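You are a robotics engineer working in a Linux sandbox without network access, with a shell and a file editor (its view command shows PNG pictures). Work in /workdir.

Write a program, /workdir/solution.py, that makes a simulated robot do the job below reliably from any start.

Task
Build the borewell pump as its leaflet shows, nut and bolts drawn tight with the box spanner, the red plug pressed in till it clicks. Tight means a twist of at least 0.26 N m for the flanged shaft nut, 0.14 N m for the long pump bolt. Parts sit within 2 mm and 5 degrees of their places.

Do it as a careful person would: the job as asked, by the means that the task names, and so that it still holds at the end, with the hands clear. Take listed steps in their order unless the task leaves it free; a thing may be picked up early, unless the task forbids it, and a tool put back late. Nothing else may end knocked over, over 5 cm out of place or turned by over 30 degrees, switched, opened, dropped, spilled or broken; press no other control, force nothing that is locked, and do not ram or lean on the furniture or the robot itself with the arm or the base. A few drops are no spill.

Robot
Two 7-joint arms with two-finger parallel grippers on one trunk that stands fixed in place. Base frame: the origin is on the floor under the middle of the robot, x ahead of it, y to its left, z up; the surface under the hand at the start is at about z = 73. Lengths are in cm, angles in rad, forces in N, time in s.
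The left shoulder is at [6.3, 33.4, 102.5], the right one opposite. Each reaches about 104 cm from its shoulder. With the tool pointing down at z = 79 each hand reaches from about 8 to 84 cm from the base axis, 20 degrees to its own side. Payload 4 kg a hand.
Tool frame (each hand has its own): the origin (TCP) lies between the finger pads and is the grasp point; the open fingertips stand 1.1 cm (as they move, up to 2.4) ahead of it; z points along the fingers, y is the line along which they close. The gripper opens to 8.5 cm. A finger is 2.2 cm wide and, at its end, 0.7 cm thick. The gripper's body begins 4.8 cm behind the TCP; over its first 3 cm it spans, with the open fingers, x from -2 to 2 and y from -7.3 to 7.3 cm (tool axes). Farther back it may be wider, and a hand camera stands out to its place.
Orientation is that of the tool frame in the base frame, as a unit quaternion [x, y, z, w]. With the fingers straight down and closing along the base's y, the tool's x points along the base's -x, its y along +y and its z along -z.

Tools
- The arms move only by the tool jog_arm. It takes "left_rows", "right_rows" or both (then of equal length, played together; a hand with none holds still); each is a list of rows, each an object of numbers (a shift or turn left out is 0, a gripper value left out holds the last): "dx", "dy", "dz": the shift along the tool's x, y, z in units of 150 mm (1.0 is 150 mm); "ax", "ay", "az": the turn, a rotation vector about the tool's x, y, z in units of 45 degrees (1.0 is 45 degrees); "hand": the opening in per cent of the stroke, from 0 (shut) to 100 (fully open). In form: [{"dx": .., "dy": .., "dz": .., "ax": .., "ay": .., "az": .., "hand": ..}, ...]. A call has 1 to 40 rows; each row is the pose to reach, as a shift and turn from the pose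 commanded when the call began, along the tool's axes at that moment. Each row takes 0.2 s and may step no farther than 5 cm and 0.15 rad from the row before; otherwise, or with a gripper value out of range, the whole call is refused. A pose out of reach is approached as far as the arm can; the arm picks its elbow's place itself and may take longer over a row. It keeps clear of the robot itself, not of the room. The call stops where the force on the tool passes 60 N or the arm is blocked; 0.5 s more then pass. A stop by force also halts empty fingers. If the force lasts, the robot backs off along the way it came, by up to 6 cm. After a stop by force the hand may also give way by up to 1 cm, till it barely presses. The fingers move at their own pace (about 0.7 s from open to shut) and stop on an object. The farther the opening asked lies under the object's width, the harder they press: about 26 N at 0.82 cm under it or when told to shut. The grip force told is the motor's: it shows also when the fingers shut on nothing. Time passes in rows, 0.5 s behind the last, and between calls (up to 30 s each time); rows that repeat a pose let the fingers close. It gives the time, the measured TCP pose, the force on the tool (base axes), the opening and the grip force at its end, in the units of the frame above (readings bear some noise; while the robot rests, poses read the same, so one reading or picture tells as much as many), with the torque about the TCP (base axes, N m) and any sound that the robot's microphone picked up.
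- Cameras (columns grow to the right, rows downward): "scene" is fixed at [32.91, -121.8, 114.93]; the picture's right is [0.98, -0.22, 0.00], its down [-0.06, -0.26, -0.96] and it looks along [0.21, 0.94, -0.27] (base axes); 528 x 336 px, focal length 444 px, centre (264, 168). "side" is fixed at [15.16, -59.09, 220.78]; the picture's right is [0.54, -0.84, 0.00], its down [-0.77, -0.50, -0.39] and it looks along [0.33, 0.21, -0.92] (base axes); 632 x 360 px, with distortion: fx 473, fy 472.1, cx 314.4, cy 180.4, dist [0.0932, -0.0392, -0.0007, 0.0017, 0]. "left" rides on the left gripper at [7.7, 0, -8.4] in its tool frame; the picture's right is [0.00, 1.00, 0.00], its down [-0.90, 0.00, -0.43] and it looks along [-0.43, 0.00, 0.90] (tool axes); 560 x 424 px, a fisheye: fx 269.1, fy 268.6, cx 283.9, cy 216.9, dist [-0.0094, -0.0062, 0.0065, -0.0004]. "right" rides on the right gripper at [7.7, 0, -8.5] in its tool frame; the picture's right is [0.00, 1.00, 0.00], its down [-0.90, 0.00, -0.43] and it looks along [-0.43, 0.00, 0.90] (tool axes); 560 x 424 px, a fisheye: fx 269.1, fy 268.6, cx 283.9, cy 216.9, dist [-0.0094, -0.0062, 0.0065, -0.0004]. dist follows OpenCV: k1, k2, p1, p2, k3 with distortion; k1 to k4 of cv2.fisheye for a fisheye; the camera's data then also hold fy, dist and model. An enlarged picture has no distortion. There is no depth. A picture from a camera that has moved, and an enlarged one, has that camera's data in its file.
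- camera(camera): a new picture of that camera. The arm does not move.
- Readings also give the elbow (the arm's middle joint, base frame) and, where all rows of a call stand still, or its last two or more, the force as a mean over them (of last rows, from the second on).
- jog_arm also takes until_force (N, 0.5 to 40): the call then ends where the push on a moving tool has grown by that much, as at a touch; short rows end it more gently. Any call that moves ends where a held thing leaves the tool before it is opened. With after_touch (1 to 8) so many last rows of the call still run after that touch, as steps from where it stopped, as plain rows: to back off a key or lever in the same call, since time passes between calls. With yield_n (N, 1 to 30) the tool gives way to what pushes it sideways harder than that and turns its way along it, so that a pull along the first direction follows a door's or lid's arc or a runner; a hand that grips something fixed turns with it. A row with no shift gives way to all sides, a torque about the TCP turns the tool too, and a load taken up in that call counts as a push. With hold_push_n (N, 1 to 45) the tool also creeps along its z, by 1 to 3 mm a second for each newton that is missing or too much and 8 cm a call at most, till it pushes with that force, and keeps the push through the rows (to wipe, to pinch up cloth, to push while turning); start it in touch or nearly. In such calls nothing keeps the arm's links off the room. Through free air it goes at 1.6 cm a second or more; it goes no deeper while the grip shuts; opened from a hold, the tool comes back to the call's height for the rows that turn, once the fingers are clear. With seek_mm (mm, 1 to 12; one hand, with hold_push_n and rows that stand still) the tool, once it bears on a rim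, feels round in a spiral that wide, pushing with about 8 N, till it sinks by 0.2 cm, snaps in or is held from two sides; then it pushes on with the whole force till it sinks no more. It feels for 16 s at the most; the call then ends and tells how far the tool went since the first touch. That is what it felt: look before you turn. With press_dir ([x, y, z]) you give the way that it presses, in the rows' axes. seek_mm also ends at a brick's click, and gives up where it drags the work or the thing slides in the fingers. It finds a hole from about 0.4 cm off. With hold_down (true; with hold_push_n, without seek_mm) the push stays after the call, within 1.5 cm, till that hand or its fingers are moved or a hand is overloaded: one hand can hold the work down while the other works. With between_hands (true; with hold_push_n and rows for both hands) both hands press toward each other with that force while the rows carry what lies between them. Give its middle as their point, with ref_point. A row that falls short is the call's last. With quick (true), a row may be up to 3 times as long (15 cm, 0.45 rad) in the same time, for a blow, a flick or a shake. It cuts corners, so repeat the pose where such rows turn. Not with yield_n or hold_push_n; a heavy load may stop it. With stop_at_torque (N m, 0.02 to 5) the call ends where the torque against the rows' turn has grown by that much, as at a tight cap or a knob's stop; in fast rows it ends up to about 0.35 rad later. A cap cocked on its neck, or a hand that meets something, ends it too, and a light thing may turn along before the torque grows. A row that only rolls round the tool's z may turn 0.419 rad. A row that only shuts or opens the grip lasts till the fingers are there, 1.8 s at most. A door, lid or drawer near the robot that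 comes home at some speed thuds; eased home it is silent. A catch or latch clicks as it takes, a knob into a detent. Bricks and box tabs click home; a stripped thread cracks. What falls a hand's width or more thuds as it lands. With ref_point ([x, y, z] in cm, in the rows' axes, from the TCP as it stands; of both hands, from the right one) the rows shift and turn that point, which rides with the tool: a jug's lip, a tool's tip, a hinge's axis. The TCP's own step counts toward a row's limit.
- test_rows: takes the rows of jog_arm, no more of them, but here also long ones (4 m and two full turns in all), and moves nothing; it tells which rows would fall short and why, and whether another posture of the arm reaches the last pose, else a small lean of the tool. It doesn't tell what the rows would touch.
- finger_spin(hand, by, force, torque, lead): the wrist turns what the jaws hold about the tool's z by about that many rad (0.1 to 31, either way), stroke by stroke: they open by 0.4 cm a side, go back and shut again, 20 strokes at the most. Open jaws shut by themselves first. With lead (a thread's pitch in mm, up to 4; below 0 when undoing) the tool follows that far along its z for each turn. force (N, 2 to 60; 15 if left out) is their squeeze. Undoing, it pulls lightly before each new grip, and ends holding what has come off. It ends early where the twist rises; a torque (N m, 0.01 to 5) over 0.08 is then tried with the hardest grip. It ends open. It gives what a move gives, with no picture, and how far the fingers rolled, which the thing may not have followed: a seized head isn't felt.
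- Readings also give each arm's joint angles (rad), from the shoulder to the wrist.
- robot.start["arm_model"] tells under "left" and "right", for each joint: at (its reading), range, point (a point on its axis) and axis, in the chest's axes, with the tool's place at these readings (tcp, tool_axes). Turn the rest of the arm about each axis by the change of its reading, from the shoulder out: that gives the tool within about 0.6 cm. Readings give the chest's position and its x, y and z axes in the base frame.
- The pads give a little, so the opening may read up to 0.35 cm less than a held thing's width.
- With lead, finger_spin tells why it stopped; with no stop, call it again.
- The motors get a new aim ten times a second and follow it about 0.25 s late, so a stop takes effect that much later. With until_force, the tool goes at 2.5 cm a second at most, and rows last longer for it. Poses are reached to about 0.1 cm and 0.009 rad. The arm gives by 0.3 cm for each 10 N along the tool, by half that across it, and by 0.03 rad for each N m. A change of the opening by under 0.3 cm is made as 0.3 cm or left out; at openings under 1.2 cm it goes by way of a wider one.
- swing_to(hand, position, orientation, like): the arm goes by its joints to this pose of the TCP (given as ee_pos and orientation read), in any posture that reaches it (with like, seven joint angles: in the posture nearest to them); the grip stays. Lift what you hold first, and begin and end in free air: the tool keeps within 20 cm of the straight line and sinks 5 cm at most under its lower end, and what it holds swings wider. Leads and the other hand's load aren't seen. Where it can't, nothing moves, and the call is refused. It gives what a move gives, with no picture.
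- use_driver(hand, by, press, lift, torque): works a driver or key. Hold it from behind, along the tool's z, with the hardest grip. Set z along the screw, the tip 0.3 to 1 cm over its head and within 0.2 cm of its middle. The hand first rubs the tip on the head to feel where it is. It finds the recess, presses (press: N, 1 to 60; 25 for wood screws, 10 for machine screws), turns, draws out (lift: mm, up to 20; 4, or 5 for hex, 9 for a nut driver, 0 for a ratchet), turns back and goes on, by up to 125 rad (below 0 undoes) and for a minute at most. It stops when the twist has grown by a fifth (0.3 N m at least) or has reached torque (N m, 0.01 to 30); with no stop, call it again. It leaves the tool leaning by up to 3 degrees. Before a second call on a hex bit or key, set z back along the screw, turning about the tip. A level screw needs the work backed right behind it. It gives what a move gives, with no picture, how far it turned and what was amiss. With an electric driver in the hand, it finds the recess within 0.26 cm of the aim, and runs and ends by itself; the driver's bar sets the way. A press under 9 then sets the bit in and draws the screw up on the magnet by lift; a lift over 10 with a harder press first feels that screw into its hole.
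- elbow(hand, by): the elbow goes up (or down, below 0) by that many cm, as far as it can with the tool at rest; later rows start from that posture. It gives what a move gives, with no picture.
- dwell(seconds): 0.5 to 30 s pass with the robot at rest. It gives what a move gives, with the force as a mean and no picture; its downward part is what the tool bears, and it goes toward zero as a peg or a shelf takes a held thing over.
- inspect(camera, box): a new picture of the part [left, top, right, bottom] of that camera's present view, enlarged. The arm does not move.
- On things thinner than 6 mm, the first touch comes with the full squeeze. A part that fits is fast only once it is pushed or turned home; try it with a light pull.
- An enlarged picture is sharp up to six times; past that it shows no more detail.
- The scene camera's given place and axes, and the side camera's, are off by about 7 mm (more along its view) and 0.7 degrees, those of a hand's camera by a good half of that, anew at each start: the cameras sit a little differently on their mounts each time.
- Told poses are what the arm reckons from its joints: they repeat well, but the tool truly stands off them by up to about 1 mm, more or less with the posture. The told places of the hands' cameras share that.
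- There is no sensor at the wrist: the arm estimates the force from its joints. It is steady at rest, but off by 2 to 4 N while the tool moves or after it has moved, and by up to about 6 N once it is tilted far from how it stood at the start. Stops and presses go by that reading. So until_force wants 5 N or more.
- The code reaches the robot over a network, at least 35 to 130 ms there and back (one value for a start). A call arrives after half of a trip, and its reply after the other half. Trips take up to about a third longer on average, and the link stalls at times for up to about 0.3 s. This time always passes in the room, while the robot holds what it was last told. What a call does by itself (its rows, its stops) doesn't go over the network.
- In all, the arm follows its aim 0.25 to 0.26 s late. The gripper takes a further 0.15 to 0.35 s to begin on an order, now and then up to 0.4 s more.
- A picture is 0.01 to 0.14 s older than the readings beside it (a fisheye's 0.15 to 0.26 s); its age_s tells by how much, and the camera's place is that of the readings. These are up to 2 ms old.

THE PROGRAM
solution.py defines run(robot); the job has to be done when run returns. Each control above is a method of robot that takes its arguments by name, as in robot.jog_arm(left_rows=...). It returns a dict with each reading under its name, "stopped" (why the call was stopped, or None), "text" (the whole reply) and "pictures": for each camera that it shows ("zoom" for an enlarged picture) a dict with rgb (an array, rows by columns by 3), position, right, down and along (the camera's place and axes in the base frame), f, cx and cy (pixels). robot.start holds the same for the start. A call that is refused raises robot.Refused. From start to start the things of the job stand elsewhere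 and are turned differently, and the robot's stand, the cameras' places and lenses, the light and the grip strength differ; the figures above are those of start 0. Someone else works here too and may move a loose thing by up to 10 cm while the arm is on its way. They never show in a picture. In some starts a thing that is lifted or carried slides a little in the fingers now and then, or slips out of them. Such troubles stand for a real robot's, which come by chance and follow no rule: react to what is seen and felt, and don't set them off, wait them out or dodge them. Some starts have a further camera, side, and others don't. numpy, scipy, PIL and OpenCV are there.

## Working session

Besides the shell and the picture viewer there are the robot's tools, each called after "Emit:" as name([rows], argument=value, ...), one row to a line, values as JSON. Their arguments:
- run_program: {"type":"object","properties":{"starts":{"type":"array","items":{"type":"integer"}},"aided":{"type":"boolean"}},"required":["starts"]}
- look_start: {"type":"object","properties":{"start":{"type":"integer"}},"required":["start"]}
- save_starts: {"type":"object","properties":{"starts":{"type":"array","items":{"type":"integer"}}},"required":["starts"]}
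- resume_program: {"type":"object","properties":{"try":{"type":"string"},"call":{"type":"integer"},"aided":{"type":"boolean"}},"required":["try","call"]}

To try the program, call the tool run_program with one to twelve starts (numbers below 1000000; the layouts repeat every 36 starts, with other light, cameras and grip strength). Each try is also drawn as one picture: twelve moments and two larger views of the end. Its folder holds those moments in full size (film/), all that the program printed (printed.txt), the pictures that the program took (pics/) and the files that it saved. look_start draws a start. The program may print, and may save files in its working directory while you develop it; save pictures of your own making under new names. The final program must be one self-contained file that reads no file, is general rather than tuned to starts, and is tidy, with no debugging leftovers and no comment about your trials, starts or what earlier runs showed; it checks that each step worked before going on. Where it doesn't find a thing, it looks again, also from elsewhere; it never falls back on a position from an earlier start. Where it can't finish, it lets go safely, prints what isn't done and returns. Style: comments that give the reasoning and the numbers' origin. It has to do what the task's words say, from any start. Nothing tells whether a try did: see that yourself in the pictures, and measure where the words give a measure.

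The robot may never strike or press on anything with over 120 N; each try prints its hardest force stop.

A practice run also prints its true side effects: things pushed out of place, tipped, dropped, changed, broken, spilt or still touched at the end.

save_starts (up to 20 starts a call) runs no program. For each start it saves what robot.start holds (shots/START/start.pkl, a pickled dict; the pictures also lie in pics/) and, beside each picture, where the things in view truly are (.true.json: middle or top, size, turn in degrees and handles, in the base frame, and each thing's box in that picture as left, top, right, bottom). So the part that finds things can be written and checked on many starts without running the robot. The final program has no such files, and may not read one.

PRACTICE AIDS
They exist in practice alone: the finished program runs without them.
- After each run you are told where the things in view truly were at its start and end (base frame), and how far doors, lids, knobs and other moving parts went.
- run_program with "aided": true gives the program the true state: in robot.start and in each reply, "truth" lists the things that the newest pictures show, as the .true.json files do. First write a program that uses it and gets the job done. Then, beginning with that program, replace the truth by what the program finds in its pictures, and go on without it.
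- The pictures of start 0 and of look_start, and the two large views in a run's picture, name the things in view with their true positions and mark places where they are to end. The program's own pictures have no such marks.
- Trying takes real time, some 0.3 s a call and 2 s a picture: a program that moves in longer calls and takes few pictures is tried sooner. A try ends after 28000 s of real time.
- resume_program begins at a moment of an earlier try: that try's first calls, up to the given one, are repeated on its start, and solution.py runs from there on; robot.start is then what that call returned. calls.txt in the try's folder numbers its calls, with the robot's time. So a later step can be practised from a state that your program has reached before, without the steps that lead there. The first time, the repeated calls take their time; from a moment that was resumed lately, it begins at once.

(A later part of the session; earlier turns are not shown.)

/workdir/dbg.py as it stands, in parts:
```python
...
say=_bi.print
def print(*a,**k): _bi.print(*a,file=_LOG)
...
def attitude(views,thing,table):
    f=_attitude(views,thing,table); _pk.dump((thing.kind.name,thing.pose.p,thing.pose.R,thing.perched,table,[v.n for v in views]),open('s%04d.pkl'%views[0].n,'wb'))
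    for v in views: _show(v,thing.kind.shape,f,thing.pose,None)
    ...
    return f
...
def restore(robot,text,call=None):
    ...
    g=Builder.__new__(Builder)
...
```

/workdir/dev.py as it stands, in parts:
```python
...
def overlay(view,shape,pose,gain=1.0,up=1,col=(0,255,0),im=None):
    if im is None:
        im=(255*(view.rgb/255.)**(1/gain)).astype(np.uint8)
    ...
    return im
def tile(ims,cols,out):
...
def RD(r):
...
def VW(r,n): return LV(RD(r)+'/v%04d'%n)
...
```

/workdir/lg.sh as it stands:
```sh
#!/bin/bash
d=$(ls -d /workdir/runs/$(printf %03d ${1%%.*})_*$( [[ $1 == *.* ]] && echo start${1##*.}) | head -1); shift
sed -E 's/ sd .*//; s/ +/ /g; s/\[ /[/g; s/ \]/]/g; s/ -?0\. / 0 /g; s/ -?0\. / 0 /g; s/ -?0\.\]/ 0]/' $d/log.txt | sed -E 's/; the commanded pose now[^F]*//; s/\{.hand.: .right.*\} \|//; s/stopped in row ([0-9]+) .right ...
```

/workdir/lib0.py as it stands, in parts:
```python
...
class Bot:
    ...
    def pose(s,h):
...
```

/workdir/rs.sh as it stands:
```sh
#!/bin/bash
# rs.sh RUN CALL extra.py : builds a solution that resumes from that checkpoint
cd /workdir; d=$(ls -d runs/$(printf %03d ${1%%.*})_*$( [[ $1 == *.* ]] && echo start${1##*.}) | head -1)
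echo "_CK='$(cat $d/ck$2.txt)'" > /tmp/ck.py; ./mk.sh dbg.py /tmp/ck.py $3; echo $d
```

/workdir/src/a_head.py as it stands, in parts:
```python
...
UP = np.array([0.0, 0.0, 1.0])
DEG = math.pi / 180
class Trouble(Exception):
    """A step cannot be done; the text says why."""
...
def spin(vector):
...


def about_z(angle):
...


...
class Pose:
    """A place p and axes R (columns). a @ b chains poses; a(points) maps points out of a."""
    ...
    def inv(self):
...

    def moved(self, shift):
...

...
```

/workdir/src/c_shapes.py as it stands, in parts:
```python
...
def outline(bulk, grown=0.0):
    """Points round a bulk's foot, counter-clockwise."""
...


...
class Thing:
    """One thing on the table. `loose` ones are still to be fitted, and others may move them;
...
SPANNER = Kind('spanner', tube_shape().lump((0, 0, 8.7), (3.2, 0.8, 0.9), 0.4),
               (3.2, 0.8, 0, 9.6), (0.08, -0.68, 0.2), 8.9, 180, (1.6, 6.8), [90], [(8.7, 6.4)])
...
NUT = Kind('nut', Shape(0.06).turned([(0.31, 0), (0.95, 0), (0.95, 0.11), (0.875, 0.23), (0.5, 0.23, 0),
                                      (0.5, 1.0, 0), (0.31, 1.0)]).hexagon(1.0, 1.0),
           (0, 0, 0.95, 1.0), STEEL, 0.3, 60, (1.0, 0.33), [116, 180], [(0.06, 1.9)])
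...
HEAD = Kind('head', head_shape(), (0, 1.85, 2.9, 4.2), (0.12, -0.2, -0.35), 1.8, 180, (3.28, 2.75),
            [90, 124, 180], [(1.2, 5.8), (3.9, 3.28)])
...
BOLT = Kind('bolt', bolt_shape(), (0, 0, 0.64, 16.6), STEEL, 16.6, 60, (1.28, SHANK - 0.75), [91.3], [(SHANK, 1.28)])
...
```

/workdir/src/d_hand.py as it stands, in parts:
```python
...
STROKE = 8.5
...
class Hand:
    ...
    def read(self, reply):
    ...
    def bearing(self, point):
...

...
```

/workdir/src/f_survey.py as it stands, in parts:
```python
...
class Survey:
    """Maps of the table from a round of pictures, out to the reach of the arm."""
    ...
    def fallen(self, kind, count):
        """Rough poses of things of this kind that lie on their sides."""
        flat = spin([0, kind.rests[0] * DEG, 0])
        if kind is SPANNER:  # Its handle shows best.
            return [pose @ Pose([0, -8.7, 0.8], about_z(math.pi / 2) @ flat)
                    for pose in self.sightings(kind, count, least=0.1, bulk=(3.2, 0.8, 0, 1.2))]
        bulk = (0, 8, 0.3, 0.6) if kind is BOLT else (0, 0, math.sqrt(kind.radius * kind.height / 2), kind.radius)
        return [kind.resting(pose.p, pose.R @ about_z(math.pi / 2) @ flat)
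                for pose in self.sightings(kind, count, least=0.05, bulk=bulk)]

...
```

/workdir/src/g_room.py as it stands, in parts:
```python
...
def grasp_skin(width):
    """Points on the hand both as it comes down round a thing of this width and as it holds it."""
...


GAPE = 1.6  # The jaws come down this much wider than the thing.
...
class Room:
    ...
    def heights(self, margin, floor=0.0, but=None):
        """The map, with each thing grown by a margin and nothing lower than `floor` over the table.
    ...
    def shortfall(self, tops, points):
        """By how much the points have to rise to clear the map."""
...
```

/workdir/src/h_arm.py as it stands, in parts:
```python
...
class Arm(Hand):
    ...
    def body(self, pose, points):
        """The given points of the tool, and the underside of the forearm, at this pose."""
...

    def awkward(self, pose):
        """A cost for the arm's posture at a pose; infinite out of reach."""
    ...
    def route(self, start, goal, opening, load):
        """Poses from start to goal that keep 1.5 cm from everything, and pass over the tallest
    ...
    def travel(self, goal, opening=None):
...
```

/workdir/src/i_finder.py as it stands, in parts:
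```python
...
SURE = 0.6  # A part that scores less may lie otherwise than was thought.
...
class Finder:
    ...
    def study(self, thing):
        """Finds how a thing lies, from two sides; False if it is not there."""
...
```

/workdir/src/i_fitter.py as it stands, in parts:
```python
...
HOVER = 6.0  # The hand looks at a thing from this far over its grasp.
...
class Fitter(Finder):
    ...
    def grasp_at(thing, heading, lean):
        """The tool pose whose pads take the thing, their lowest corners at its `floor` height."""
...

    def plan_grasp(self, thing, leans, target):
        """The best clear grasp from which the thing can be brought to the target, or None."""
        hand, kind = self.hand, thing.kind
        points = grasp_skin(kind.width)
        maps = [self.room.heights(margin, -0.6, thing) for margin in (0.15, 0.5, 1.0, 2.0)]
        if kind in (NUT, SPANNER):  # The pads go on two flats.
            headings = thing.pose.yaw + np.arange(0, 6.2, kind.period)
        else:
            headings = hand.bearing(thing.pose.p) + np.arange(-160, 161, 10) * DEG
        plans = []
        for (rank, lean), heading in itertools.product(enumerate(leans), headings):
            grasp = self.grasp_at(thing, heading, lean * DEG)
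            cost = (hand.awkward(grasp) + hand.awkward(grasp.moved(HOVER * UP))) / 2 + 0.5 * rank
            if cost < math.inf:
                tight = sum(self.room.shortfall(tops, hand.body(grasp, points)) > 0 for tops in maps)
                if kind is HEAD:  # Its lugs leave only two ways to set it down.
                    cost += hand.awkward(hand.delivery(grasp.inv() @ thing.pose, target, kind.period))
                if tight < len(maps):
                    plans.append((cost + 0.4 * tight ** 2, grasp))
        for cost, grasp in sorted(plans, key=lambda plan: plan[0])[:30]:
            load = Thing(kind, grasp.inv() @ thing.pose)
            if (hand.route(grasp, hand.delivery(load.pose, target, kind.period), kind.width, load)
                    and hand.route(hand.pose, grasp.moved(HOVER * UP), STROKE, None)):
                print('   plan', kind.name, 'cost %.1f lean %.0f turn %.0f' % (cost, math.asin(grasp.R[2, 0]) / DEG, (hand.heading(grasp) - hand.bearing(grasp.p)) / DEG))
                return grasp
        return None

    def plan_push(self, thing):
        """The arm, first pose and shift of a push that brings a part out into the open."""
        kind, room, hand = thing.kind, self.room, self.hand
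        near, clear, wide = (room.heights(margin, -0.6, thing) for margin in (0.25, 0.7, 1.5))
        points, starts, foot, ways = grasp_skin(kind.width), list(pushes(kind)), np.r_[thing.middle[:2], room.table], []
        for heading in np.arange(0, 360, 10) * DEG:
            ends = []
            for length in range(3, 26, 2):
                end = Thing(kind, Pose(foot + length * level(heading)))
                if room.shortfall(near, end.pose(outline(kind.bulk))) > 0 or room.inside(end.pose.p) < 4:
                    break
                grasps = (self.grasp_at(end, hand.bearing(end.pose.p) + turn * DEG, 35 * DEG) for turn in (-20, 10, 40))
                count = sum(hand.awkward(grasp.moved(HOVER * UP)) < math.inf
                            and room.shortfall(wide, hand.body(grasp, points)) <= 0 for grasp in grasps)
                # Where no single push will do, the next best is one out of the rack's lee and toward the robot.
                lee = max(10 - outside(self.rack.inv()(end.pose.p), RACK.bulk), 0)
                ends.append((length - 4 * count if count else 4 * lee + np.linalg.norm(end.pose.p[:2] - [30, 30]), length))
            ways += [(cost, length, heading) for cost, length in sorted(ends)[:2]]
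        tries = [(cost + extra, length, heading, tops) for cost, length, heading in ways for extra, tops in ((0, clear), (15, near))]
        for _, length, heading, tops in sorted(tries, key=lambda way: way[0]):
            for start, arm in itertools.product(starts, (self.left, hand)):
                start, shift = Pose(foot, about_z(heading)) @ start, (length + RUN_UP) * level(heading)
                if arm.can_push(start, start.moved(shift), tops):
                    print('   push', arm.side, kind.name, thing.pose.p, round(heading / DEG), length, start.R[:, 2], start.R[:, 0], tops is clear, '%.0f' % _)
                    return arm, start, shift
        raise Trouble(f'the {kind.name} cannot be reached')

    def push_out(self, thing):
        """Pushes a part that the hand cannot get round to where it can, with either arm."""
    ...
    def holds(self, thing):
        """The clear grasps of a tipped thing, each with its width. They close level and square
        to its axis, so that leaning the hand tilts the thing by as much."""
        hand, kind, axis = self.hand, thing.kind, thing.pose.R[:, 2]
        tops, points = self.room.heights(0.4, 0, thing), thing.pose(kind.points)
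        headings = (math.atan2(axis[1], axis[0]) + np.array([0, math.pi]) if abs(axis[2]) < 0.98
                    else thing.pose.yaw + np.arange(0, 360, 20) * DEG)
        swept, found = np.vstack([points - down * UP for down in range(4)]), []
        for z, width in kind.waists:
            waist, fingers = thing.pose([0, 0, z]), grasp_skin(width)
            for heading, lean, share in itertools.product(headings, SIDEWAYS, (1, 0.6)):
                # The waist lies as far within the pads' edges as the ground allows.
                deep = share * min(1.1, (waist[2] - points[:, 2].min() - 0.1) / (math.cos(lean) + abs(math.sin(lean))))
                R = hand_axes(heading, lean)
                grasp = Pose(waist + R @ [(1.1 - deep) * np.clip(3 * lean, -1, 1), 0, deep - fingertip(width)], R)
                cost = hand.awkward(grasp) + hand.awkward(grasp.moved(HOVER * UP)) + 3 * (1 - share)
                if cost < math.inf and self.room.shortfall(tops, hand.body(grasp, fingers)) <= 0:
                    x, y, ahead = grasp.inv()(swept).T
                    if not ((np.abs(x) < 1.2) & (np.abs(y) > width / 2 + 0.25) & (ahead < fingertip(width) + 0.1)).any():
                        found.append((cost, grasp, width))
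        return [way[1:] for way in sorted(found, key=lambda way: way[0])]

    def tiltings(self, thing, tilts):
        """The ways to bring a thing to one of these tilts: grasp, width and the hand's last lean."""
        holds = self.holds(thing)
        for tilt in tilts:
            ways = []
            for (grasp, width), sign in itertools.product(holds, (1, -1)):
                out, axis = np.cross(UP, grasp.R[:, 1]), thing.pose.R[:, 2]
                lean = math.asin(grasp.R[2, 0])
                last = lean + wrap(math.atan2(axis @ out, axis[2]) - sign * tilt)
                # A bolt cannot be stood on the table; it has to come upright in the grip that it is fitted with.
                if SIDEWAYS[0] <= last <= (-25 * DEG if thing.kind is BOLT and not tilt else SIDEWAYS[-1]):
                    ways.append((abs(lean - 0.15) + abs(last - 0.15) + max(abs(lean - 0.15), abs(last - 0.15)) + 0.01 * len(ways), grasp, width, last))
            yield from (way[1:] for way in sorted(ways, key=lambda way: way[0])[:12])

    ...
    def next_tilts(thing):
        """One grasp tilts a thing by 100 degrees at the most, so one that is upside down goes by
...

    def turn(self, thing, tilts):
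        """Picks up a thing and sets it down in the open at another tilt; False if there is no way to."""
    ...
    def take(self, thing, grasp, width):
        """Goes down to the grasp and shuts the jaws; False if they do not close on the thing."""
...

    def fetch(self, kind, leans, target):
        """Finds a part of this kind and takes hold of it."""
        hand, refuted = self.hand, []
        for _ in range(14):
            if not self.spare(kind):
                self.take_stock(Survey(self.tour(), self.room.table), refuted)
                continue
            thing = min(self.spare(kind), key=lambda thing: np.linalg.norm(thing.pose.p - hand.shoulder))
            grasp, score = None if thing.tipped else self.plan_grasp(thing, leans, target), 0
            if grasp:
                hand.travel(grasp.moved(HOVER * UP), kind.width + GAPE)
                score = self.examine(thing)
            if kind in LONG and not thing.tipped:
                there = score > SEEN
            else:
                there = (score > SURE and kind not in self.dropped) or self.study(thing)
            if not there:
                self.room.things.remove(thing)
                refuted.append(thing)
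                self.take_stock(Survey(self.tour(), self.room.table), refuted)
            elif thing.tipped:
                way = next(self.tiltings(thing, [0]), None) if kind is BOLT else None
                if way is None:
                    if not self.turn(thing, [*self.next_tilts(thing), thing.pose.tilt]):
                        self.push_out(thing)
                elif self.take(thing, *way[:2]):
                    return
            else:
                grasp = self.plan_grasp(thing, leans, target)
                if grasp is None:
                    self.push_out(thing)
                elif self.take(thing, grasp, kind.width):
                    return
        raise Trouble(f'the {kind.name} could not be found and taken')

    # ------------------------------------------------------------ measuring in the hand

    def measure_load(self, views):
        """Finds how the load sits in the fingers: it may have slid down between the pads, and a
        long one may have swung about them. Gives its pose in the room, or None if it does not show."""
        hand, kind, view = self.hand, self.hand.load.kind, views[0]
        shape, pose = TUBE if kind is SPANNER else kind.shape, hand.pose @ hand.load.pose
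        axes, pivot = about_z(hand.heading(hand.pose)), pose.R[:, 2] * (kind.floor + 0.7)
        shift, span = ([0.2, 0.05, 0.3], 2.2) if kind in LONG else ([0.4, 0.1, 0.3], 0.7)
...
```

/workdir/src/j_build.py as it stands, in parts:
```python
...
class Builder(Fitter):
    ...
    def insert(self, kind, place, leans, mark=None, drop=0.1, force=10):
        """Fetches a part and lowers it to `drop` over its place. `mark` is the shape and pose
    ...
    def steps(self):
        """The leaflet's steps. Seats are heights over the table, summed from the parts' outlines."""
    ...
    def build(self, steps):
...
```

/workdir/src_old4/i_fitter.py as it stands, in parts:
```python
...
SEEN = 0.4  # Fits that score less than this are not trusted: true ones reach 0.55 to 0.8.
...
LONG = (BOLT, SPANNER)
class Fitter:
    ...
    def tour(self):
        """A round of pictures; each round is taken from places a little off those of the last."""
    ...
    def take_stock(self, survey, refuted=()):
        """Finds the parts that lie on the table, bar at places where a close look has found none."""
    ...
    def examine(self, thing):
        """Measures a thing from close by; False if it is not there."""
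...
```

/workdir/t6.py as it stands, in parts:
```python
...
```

```bash
cd /workdir && python3 - <<'EOF'
def sub(p,a,b,n=1):
    s=open(p).read(); assert s.count(a)>=1,(p,a); open(p,'w').write(s.replace(a,b) if n==0 else s.replace(a,b,n))
p='src/i_fitter.py'; s=open(p).read()
i=s.index('    def plan_grasp('); j=s.index('    def plan_push(')
s=s[:i]+'''    def grasps(self, thing, leans):
        """The clear grasps of an upright thing, each with its cost; the first leans are best."""
        hand, kind, points, found = self.hand, thing.kind, grasp_skin(thing.kind.width), []
        maps = [self.room.heights(margin, -0.6, thing) for margin in (0.15, 0.5, 1.0, 2.0)]
        if kind in (NUT, SPANNER):  # The pads go on two flats.
            headings = thing.pose.yaw + np.arange(0, 6.2, kind.period)
        else:
            headings = hand.bearing(thing.pose.p) + np.arange(-160, 161, 10) * DEG
        for (rank, lean), heading in itertools.product(enumerate(leans), headings):
            grasp = self.grasp_at(thing, heading, lean * DEG)
            cost = (hand.awkward(grasp) + hand.awkward(grasp.moved(HOVER * UP))) / 2 + 0.5 * rank
            if cost < math.inf:
                tight = sum(self.room.shortfall(tops, hand.body(grasp, points)) > 0 for tops in maps)
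                if tight < len(maps):
                    found.append((cost + 0.4 * tight ** 2, grasp))
        return sorted(found, key=lambda way: way[0])

    def plan_grasp(self, thing, leans, target):
        """The best grasp from which the thing can be brought to the target, or None."""
        hand, kind, plans = self.hand, thing.kind, self.grasps(thing, leans)

        def delivery(grasp):
            return hand.delivery(grasp.inv() @ thing.pose, target, kind.period)

        if kind is HEAD:  # Its lugs leave only two ways to set it down.
            plans.sort(key=lambda plan: plan[0] + hand.awkward(delivery(plan[1])))
        for cost, grasp in plans[:30]:
            if (hand.route(grasp, delivery(grasp), kind.width, Thing(kind, grasp.inv() @ thing.pose))
                    and hand.route(hand.pose, grasp.moved(HOVER * UP), STROKE, None)):
                print('   plan', kind.name, 'cost %.1f lean %.0f turn %.0f' % (cost, math.asin(grasp.R[2, 0]) / DEG, (hand.heading(grasp) - hand.bearing(grasp.p)) / DEG))
                return grasp
        return None

'''+s[j:]
s=s.replace('''        hand, kind, axis = self.hand, thing.kind, thing.pose.R[:, 2]
        tops, points = self.room.heights(0.4, 0, thing), thing.pose(kind.points)
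''','''        hand, kind, axis = self.hand, thing.kind, thing.pose.R[:, 2]
        if not thing.tipped:
            return [(grasp, kind.width) for _, grasp in self.grasps(thing, (10, 20, 0, 30, -15, 40, -30, 50, 60))]
        maps, points = [self.room.heights(margin, 0, thing) for margin in (0.1, 0.6)], thing.pose(kind.points)
''').replace('"""The clear grasps of a tipped thing, each with its width. They close level and square\n        to its axis, so that leaning the hand tilts the thing by as much."""','"""The clear grasps by which a thing can be moved, each with its width. They close level\n        and square to its axis, so that leaning the hand tilts the thing by as much."""')
s=s.replace("np.arange(0, 360, 20) * DEG)\n        swept","np.arange(0, 360, 15) * DEG)\n        swept")
s=s.replace("if cost < math.inf and self.room.shortfall(tops, hand.body(grasp, fingers)) <= 0:","if cost < math.inf and self.room.shortfall(maps[0], hand.body(grasp, fingers)) <= 0:")
s=s.replace("found.append((cost, grasp, width))","found.append((cost + 5 * (self.room.shortfall(maps[1], hand.body(grasp, fingers)) > 0), grasp, width))")
s=s.replace('''                    ways.append((abs(lean - 0.15) + abs(last - 0.15) + max(abs(lean - 0.15), abs(last - 0.15)) + 0.01 * len(ways), grasp, width, last))
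''','''                    # The best grasps come first, but so do leans well within their range.
                    ways.append((max(abs(lean - 0.15), abs(last - 0.15)) + 0.01 * len(ways), grasp, width, last))
''')
i=s.index('    def fetch('); j=s.index('    # ------------------------------------------------------------ measuring')
s=s[:i]+'''    def fetch(self, kind, leans, target):
        """Finds a part of this kind and takes hold of it."""
        hand, refuted = self.hand, []
        for _ in range(14):
            spare = sorted(self.spare(kind), key=lambda thing: np.linalg.norm(thing.pose.p - hand.shoulder))
            if not spare:
                self.take_stock(Survey(self.tour(), self.room.table), refuted)
                continue
            # Those that are hard to get at are left till last; by then there is more room.
            plans = ((thing, self.plan_grasp(thing, leans, target)) for thing in spare if not thing.tipped)
            thing, grasp = next((plan for plan in plans if plan[1]), (spare[0], None))
            score = 0
            if grasp:
                hand.travel(grasp.moved(HOVER * UP), kind.width + GAPE)
                score = self.examine(thing)
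            if kind in LONG and not thing.tipped:
                there = score > SEEN
            else:
                there = (score > SURE and kind not in self.dropped) or self.study(thing)
            if not there:
                self.room.things.remove(thing)
                refuted.append(thing)
                self.take_stock(Survey(self.tour(), self.room.table), refuted)
                continue
            if not thing.tipped:
                grasp, width = self.plan_grasp(thing, leans, target), kind.width
            else:
                grasp, width, _ = next(self.tiltings(thing, [0] if kind is BOLT else []), (None, 0, 0))
            if grasp:
                if self.take(thing, grasp, width):
                    return
            elif not self.turn(thing, [*self.next_tilts(thing), thing.pose.tilt]):
                self.push_out(thing)
        raise Trouble(f'the {kind.name} could not be found and taken')

'''+s[j:]
s=s.replace("for margin in (0.25, 0.7, 1.5))","for margin in (0.25, 0.7, 1.5))").replace("end.pose(outline(kind.bulk))) > 0","end.pose(outline(kind.bulk, -0.4))) > 0")
open(p,'w').write(s)
EOF
cat > ex9.py <<'EOF'

@guarded
def run(robot):
    f=restore(robot,_CK); f.hand.load=None; f.dropped=set(f.wanted)
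    f.take_stock(Survey(f.tour(),f.room.table))
    f.build(f.steps()[1:]); say('DONE')
EOF
./rs.sh 47 315 ex8.py
```

```text
1855 solution.py
runs/047_start3
```

Emit:
resume_program(try="047_start3", call=315)

```text
start 3: the program ran to its end; ended at 3272 s after 861 calls; force stops 0; side effects: none; picture: runs/049_start3/film.png
truly, at the start (base frame, cm): fibre thrust washer middle [63.7, -8.8, 74.7], turned -90.0 degrees; black stage impeller middle [39.5, -33.9, 74.0], turned -161.0 degrees; cream diffuser bowl middle [33.8, -52.5, 74.2], turned 55.0 degrees; black stage impeller middle [45.3, 8.7, 74.0], turned -5.0 degrees; cream diffuser bowl middle [62.9, -46.7, 74.2], turned -102.0 degrees; black stage impeller middle [48.0, -25.2, 74.0], turned -23.0 degrees; cream diffuser bowl middle [42.9, -42.7, 74.2], turned -33.0 degrees; black stage impeller middle [53.3, -5.1, 74.0], turned 174.0 degrees; cream diffuser bowl middle [47.1, -65.3, 74.2], turned -49.0 degrees; bronze shaft sleeve middle [52.2, -15.2, 73.6], turned -99.0 degrees; grey valve body middle [70.0, -35.0, 74.9], turned -175.0 degrees; blue valve poppet middle [70.8, -24.1, 74.3], turned -152.0 degrees; brass discharge head middle [62.3, -72.6, 75.1], turned -27.0 degrees; flanged shaft nut middle [63.7, -13.5, 74.7], turned -90.0 degrees; long pump bolt middle [71.8, -0.5, 81.7], turned -90.0 degrees; long pump bolt middle [72.2, -4.6, 81.7], turned -90.0 degrees
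truly, at the end (base frame, cm): fibre thrust washer middle [57.5, -30.0, 77.4], turned 18.0 degrees; black stage impeller middle [57.5, -30.0, 82.6], turned -30.0 degrees; cream diffuser bowl middle [57.5, -30.0, 84.8], turned -154.0 degrees; black stage impeller middle [57.5, -30.0, 80.6], turned -87.0 degrees; cream diffuser bowl middle [57.5, -30.0, 82.8], turned -87.0 degrees; black stage impeller middle [57.5, -30.0, 84.6], turned 92.0 degrees; cream diffuser bowl middle [57.5, -29.9, 78.8], turned -12.0 degrees; black stage impeller middle [57.5, -30.0, 78.6], turned 153.0 degrees; cream diffuser bowl middle [57.5, -30.0, 80.8], turned -10.0 degrees; bronze shaft sleeve middle [57.5, -29.9, 86.2], turned -174.0 degrees; grey valve body middle [34.9, 0.8, 74.9], turned -100.0 degrees; blue valve poppet middle [52.3, 4.8, 74.2], turned -162.0 degrees; brass discharge head middle [58.9, -60.6, 75.9], turned -34.0 degrees; flanged shaft nut middle [57.5, -30.0, 87.3], turned -137.0 degrees; long pump bolt middle [71.8, -0.5, 81.7], turned -90.0 degrees; long pump bolt middle [49.3, -19.9, 73.5], turned 1.0 degrees
EXC Trouble('the spanner could not be found and taken')
```

```bash
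cd /workdir && W=200 ./lg.sh 49 . 600 | grep -vE "plan |^ study|held|sight|check pump|examine|^  |^ File|^ ~| z \[" | tail -110
```

```text
 #432,435 study impeller 0.70 tilt 1 mid [53.42 -5.12 73.89] low -0.12
 short -0.02 [-1.1 1.1 0.1]
 #448 check IMPELLER 0.52 d [0.02 0 -0.15 -0.3 0.26 1.1]
== impeller 1 at call 448 t 1238
 #454,457 study bowl 0.66 tilt 0 mid [42.93 -42.78 74.13] low -0.11
 short -0.02 [-1.2 0.8 -0.3]
 #469 check BOWL 0.55 d [-0.04 -0.02 0.03 -0.06 -0.07 0]
== bowl 1 at call 469 t 1294
 #475,478 study impeller 0.72 tilt 1 mid [45.32 8.69 73.91] low -0.11
 short -0.04 [0.3 1.8 -0.6]
 #491 check IMPELLER 0.56 d [0.03 0 -0.16 -0.67 0.07 0.15]
== impeller 2 at call 491 t 1356
 #497,500 study bowl 0.68 tilt 180 mid [39.9 -55.26 74.12] low -0.13
 turn bowl tilt 180 -> 90 lean -35 -> 55 turn 90 at [38.339 -49.808] drop 0.0
 #513,516 study bowl 0.65 tilt 0 mid [47.07 -65.41 74.12] low -0.13
 short -0.00 [-0.9 0.3 -1.3]
 #528 check BOWL 0.49 d [-0.02 0.03 0.05 -0.21 -0.01 0]
== bowl 2 at call 528 t 1458
 #531,534 study impeller 0.64 tilt 89 mid [39.51 -16.53 75.08] low -0.18
 turn impeller tilt 89 -> 0 lean -35 -> 54 turn 90 at [34.922 -10.744] drop 0.8
 #548,551 study impeller 0.72 tilt 0 mid [34.96 -10.82 73.9] low -0.12
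 short -0.04 [-1.2 0.7 -0.5]
 #564 check IMPELLER 0.60 d [0.04 -0.03 -0.18 -0.37 0.29 0.64]
== impeller 3 at call 564 t 1559
 #570,573 study bowl 0.64 tilt 0 mid [62.91 -46.7 74.15] low -0.09
 short -0.03 [-1.5 0 0.8]
 #585 check BOWL 0.50 d [-0.02 0.04 0.05 -0.19 0.01 0]
== bowl 3 at call 585 t 1614
 #588,591 study impeller 0.68 tilt 1 mid [46.69 -25.3 73.91] low -0.11
 turn impeller tilt 1 -> 0 lean 10 -> 10 turn 90 at [37.083 -13.83] drop 0.0
 #604,607 study impeller 0.73 tilt 0 mid [37.16 -13.88 73.91] low -0.11
 short 0.01 [-1.2 0.1 -0.6]
 #620 check IMPELLER 0.61 d [0.03 -0.03 -0.17 -0.18 0.3 1.17]
== impeller 4 at call 620 t 1710
 #623,626 study bowl 0.60 tilt 90 mid [38.86 -50.01 75.83] low -0.08
 turn bowl tilt 90 -> 0 lean -35 -> 55 turn 90 at [38.339 -49.808] drop 0.6
 #639,642 study bowl 0.67 tilt 0 mid [38.41 -49.88 74.13] low -0.13
 short -0.03 [-1.3 0.3 1.2]
 #654 check BOWL 0.51 d [-0.03 -0.02 -0.01 -0.12 0 0]
== bowl 4 at call 654 t 1803
 #660,663 study sleeve 0.58 tilt 1 mid [43.79 -1.01 73.51] low -0.11
 short -0.01 [-1.4 -0.8 -1.8]
 #675 check SLEEVE 0.60 d [0.03 0.04 -0.09 0.07 -0.11 0]
== sleeve at call 675 t 1855
 #678,681 study nut 0.50 tilt 1 mid [48.95 -10.55 73.44] low -0.09
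 push left nut [48.964 -10.546 73.029] 40 7 [-0.063 -0.764 -0.642] [-0.587 -0.492 0.643] False 10
 #692,695 study nut 0.53 tilt 1 mid [54.03 -6.28 73.38] low -0.14
 #697 t1965 jog_arm {'until_force': 10} | stops so far: 9, the hardest at 71 N STOP r12 force F [-1.0, 1.1, -1.1] T [-0.2, -0.16, 0.14] w 2.6
 missed 2.6 [0.126 0.053 1.251]
 #705,708 study nut 0.54 tilt 0 mid [53.98 -6.26 73.42] low -0.09
 #710 t1997 jog_arm {'until_force': 10} | stops so far: 9, the hardest at 71 N STOP r12 force F [-3.1, 1.8, 0.5] T [-0.08, -0.31, 0.0] w 2.65
 missed 2.65 [0.076 0.003 1.284]
 #718,721 study nut 0.53 tilt 1 mid [53.9 -6.28 73.39] low -0.13
 #723 t2028 jog_arm {'until_force': 10} | stops so far: 9, the hardest at 71 N STOP r12 force F [-0.7, -1.0, -0.5] T [0.0, -0.1, -0.1] w 2.56
 missed 2.56 [0.07 0.078 1.277]
 #731,734 study nut 0.55 tilt 0 mid [53.9 -6.27 73.42] low -0.09
 #736 t2062 jog_arm {'until_force': 10} | stops so far: 9, the hardest at 71 N STOP r12 force F [-1.6, -1.6, -1.0] T [0.08, -0.28, 0.11] w 2.6
 missed 2.6 [0.137 -0.037 1.266]
 #744,747 study nut 0.54 tilt 1 mid [53.9 -6.26 73.42] low -0.10
 #749 t2097 jog_arm {'until_force': 10} | stops so far: 9, the hardest at 71 N STOP r12 force F [-3.3, 0.9, -0.7] T [-0.12, -0.29, -0.02] w 2.56
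 missed 2.56 [0.044 0.117 1.258]
 #757,760 study nut 0.53 tilt 0 mid [53.91 -6.28 73.4] low -0.12
 #762 t2132 jog_arm {'until_force': 10} | stops so far: 9, the hardest at 71 N STOP r12 force F [-1.3, 0.9, 0.4] T [-0.17, -0.09, 0.1] w 2.6
 missed 2.6 [0.149 -0.017 1.291]
 #770,773 study nut 0.51 tilt 2 mid [53.9 -6.27 73.38] low -0.15
 #775 t2166 jog_arm {'until_force': 10} | stops so far: 9, the hardest at 71 N STOP r12 force F [-2.1, -0.2, -0.9] T [0.04, -0.26, 0.08] w 2.65
 missed 2.65 [0.164 0.077 1.083]
 #783,786 study nut 0.50 tilt 2 mid [53.87 -6.25 73.46] low -0.08
 #788 t2201 jog_arm {'until_force': 10} | stops so far: 9, the hardest at 71 N STOP r12 force F [-1.2, 1.2, -1.3] T [-0.27, -0.12, -0.02] w 2.6
 missed 2.6 [0.073 0.044 0.93]
 #796,799 study nut 0.53 tilt 1 mid [53.57 -6.23 73.41] low -0.11
 missed 1.68 [0. 0 0]
 #810,813 study nut 0.53 tilt 2 mid [53.57 -6.25 73.43] low -0.10
 missed 1.68 [0. 0 0]
 #824,827 study nut 0.53 tilt 1 mid [53.6 -6.24 73.38] low -0.14
 missed 1.68 [0. 0 0]
 #838,841 study nut 0.53 tilt 1 mid [53.57 -6.24 73.46] low -0.07
 short 0.03 [-3.5 1.2 -0.7]
 #850 t2418 finger_spin  stops so far: 9, the hardest at 71 N fingers rolled: 17.104 strokes: 6 F [-1.8, 0.4, -2.7] T [-0.16, -0.22, 0.1] w 1.6
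 #851 t2478 finger_spin  stops so far: 9, the hardest at 71 N fingers rolled: 12.566 strokes: 5 F [-1.0, 0.3, -3.1] T [-0.11, -0.24, -0.02] w 1.6
 #852 t2529 finger_spin  stops so far: 9, the hardest at 71 N fingers rolled: 7.418 strokes: 5 stopped: the twist at the wrist rose to the torque asked for F [-1.5, 1.4, -0.6] T [-0.31, -0.3, 0.0] w 1
== shaft nut at call 852 t 2529
 #855,858 study spanner 0.23 tilt 91 mid [58.93 -10.13 73.08] low -3.21
 stock [('valv', 34.8, 1.0), ('head', 58.8, -60.8), ('popp', 52.6, 4.8), ('plug', 51.2, -50.4), ('bolt~', 49.4, -20.0), ('span~', 58.1, -20.6)]
 #882,885 study spanner 0.25 tilt 89 mid [59.28 -19.86 74.73] low -1.45
 stock [('valv', 35.0, 0.8), ('head', 59.0, -60.6), ('popp', 52.6, 4.8), ('plug', 51.0, -50.6), ('bolt~', 49.4, -20.0), ('span~', 54.2, -18.8)]
 #909,912 study spanner 0.25 tilt 89 mid [55.63 -19.52 73.4] low -2.77
 stock [('valv', 34.6, 1.2), ('head', 59.2, -60.6), ('popp', 52.4, 4.8), ('plug', 51.0, -50.6), ('bolt~', 49.4, -20.0), ('span~', 61.8, -16.8)]
 #936,939 study spanner 0.25 tilt 90 mid [61.36 -15.41 73.34] low -2.86
 stock [('valv', 34.8, 1.0), ('head', 58.8, -60.8), ('popp', 52.4, 4.8), ('plug', 51.2, -50.4), ('bolt~', 49.4, -20.0), ('span~', 64.7, -14.9)]
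 #963,966 study spanner 0.26 tilt 89 mid [63.83 -15.4 74.43] low -1.69
 stock [('valv', 35.0, 0.8), ('head', 59.0, -60.8), ('popp', 52.6, 4.8), ('plug', 51.0, -50.6), ('bolt~', 49.4, -20.0)]
 stock [('valv', 34.6, 1.2), ('head', 59.2, -60.6), ('popp', 52.4, 4.8), ('plug', 51.0, -50.6), ('bolt~', 49.4, -20.0)]
 stock [('valv', 34.8, 1.0), ('head', 58.8, -60.8), ('popp', 52.6, 4.8), ('plug', 51.2, -50.4), ('bolt~', 49.4, -20.0)]
 stock [('valv', 35.0, 0.8), ('head', 59.0, -60.8), ('popp', 52.6, 4.8), ('plug', 51.0, -50.6), ('bolt~', 49.4, -20.0)]
 stock [('valv', 34.6, 1.2), ('head', 59.2, -60.6), ('popp', 52.4, 4.8), ('plug', 51.0, -50.4), ('bolt~', 49.4, -20.0)]
 stock [('valv', 34.8, 1.0), ('head', 58.8, -61.0), ('popp', 52.6, 4.8), ('plug', 51.2, -50.4), ('bolt~', 49.4, -20.0)]
 stock [('valv', 35.0, 0.8), ('head', 59.0, -60.6), ('popp', 52.6, 4.8), ('plug', 51.0, -50.6), ('bolt~', 49.4, -20.0)]
 stock [('valv', 34.6, 1.2), ('head', 59.2, -60.6), ('popp', 52.4, 4.8), ('plug', 51.0, -50.4), ('bolt~', 49.4, -20.0)]
 stock [('valv', 34.8, 1.0), ('head', 58.8, -60.8), ('popp', 52.4, 4.8), ('plug', 51.2, -50.4), ('bolt~', 49.4, -20.0)]
 stock [('valv', 35.0, 0.8), ('head', 59.0, -60.6), ('popp', 52.6, 4.8), ('plug', 51.0, -50.6), ('bolt~', 49.2, -20.0)]
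Traceback (most recent call last):
<run_path>.Trouble: the spanner could not be found and taken
```

```bash
cd /workdir && python3 - <<'EOF'
def sub(p,a,b,n=1):
    s=open(p).read(); assert s.count(a)>=1,(p,a); open(p,'w').write(s.replace(a,b) if n==0 else s.replace(a,b,n))
sub('src/f_survey.py',"Pose([0, -8.7, 0.8], about_z(math.pi / 2) @ flat)","Pose([0, -8.7, 0.8], spin([-math.pi / 2, 0, 0]))")
EOF
cat > /tmp/a.py <<'EOF'
import sys; sys.path.insert(0,'/workdir')
from t6 import *
f=glob.glob(RD(49)+'/s0855.pkl')[0]; name,p,R,perched,table,n=pickle.load(open(f,'rb'))
vs=[VW(49,k) for k in n]; th=Thing(SPANNER,Pose(p,R@about_z(math.pi/2))); fit=attitude(vs,th,table); print(fit.pose.p,fit.pose.R, fit.pose(SPANNER.points)[:,2].min())
tile([overlay(v,SPANNER.shape,fit.pose) for v in vs],2,'/workdir/v/a.png')
EOF
python3 /tmp/a.py
```

```text
   study spanner 89:0.21:-74 90:0.19:-87
[ 61.316 -24.299  74.257] [[-0.962 -0.033 -0.271]
 [-0.27  -0.036  0.962]
 [-0.042  0.999  0.026]] 73.42340507462198
```

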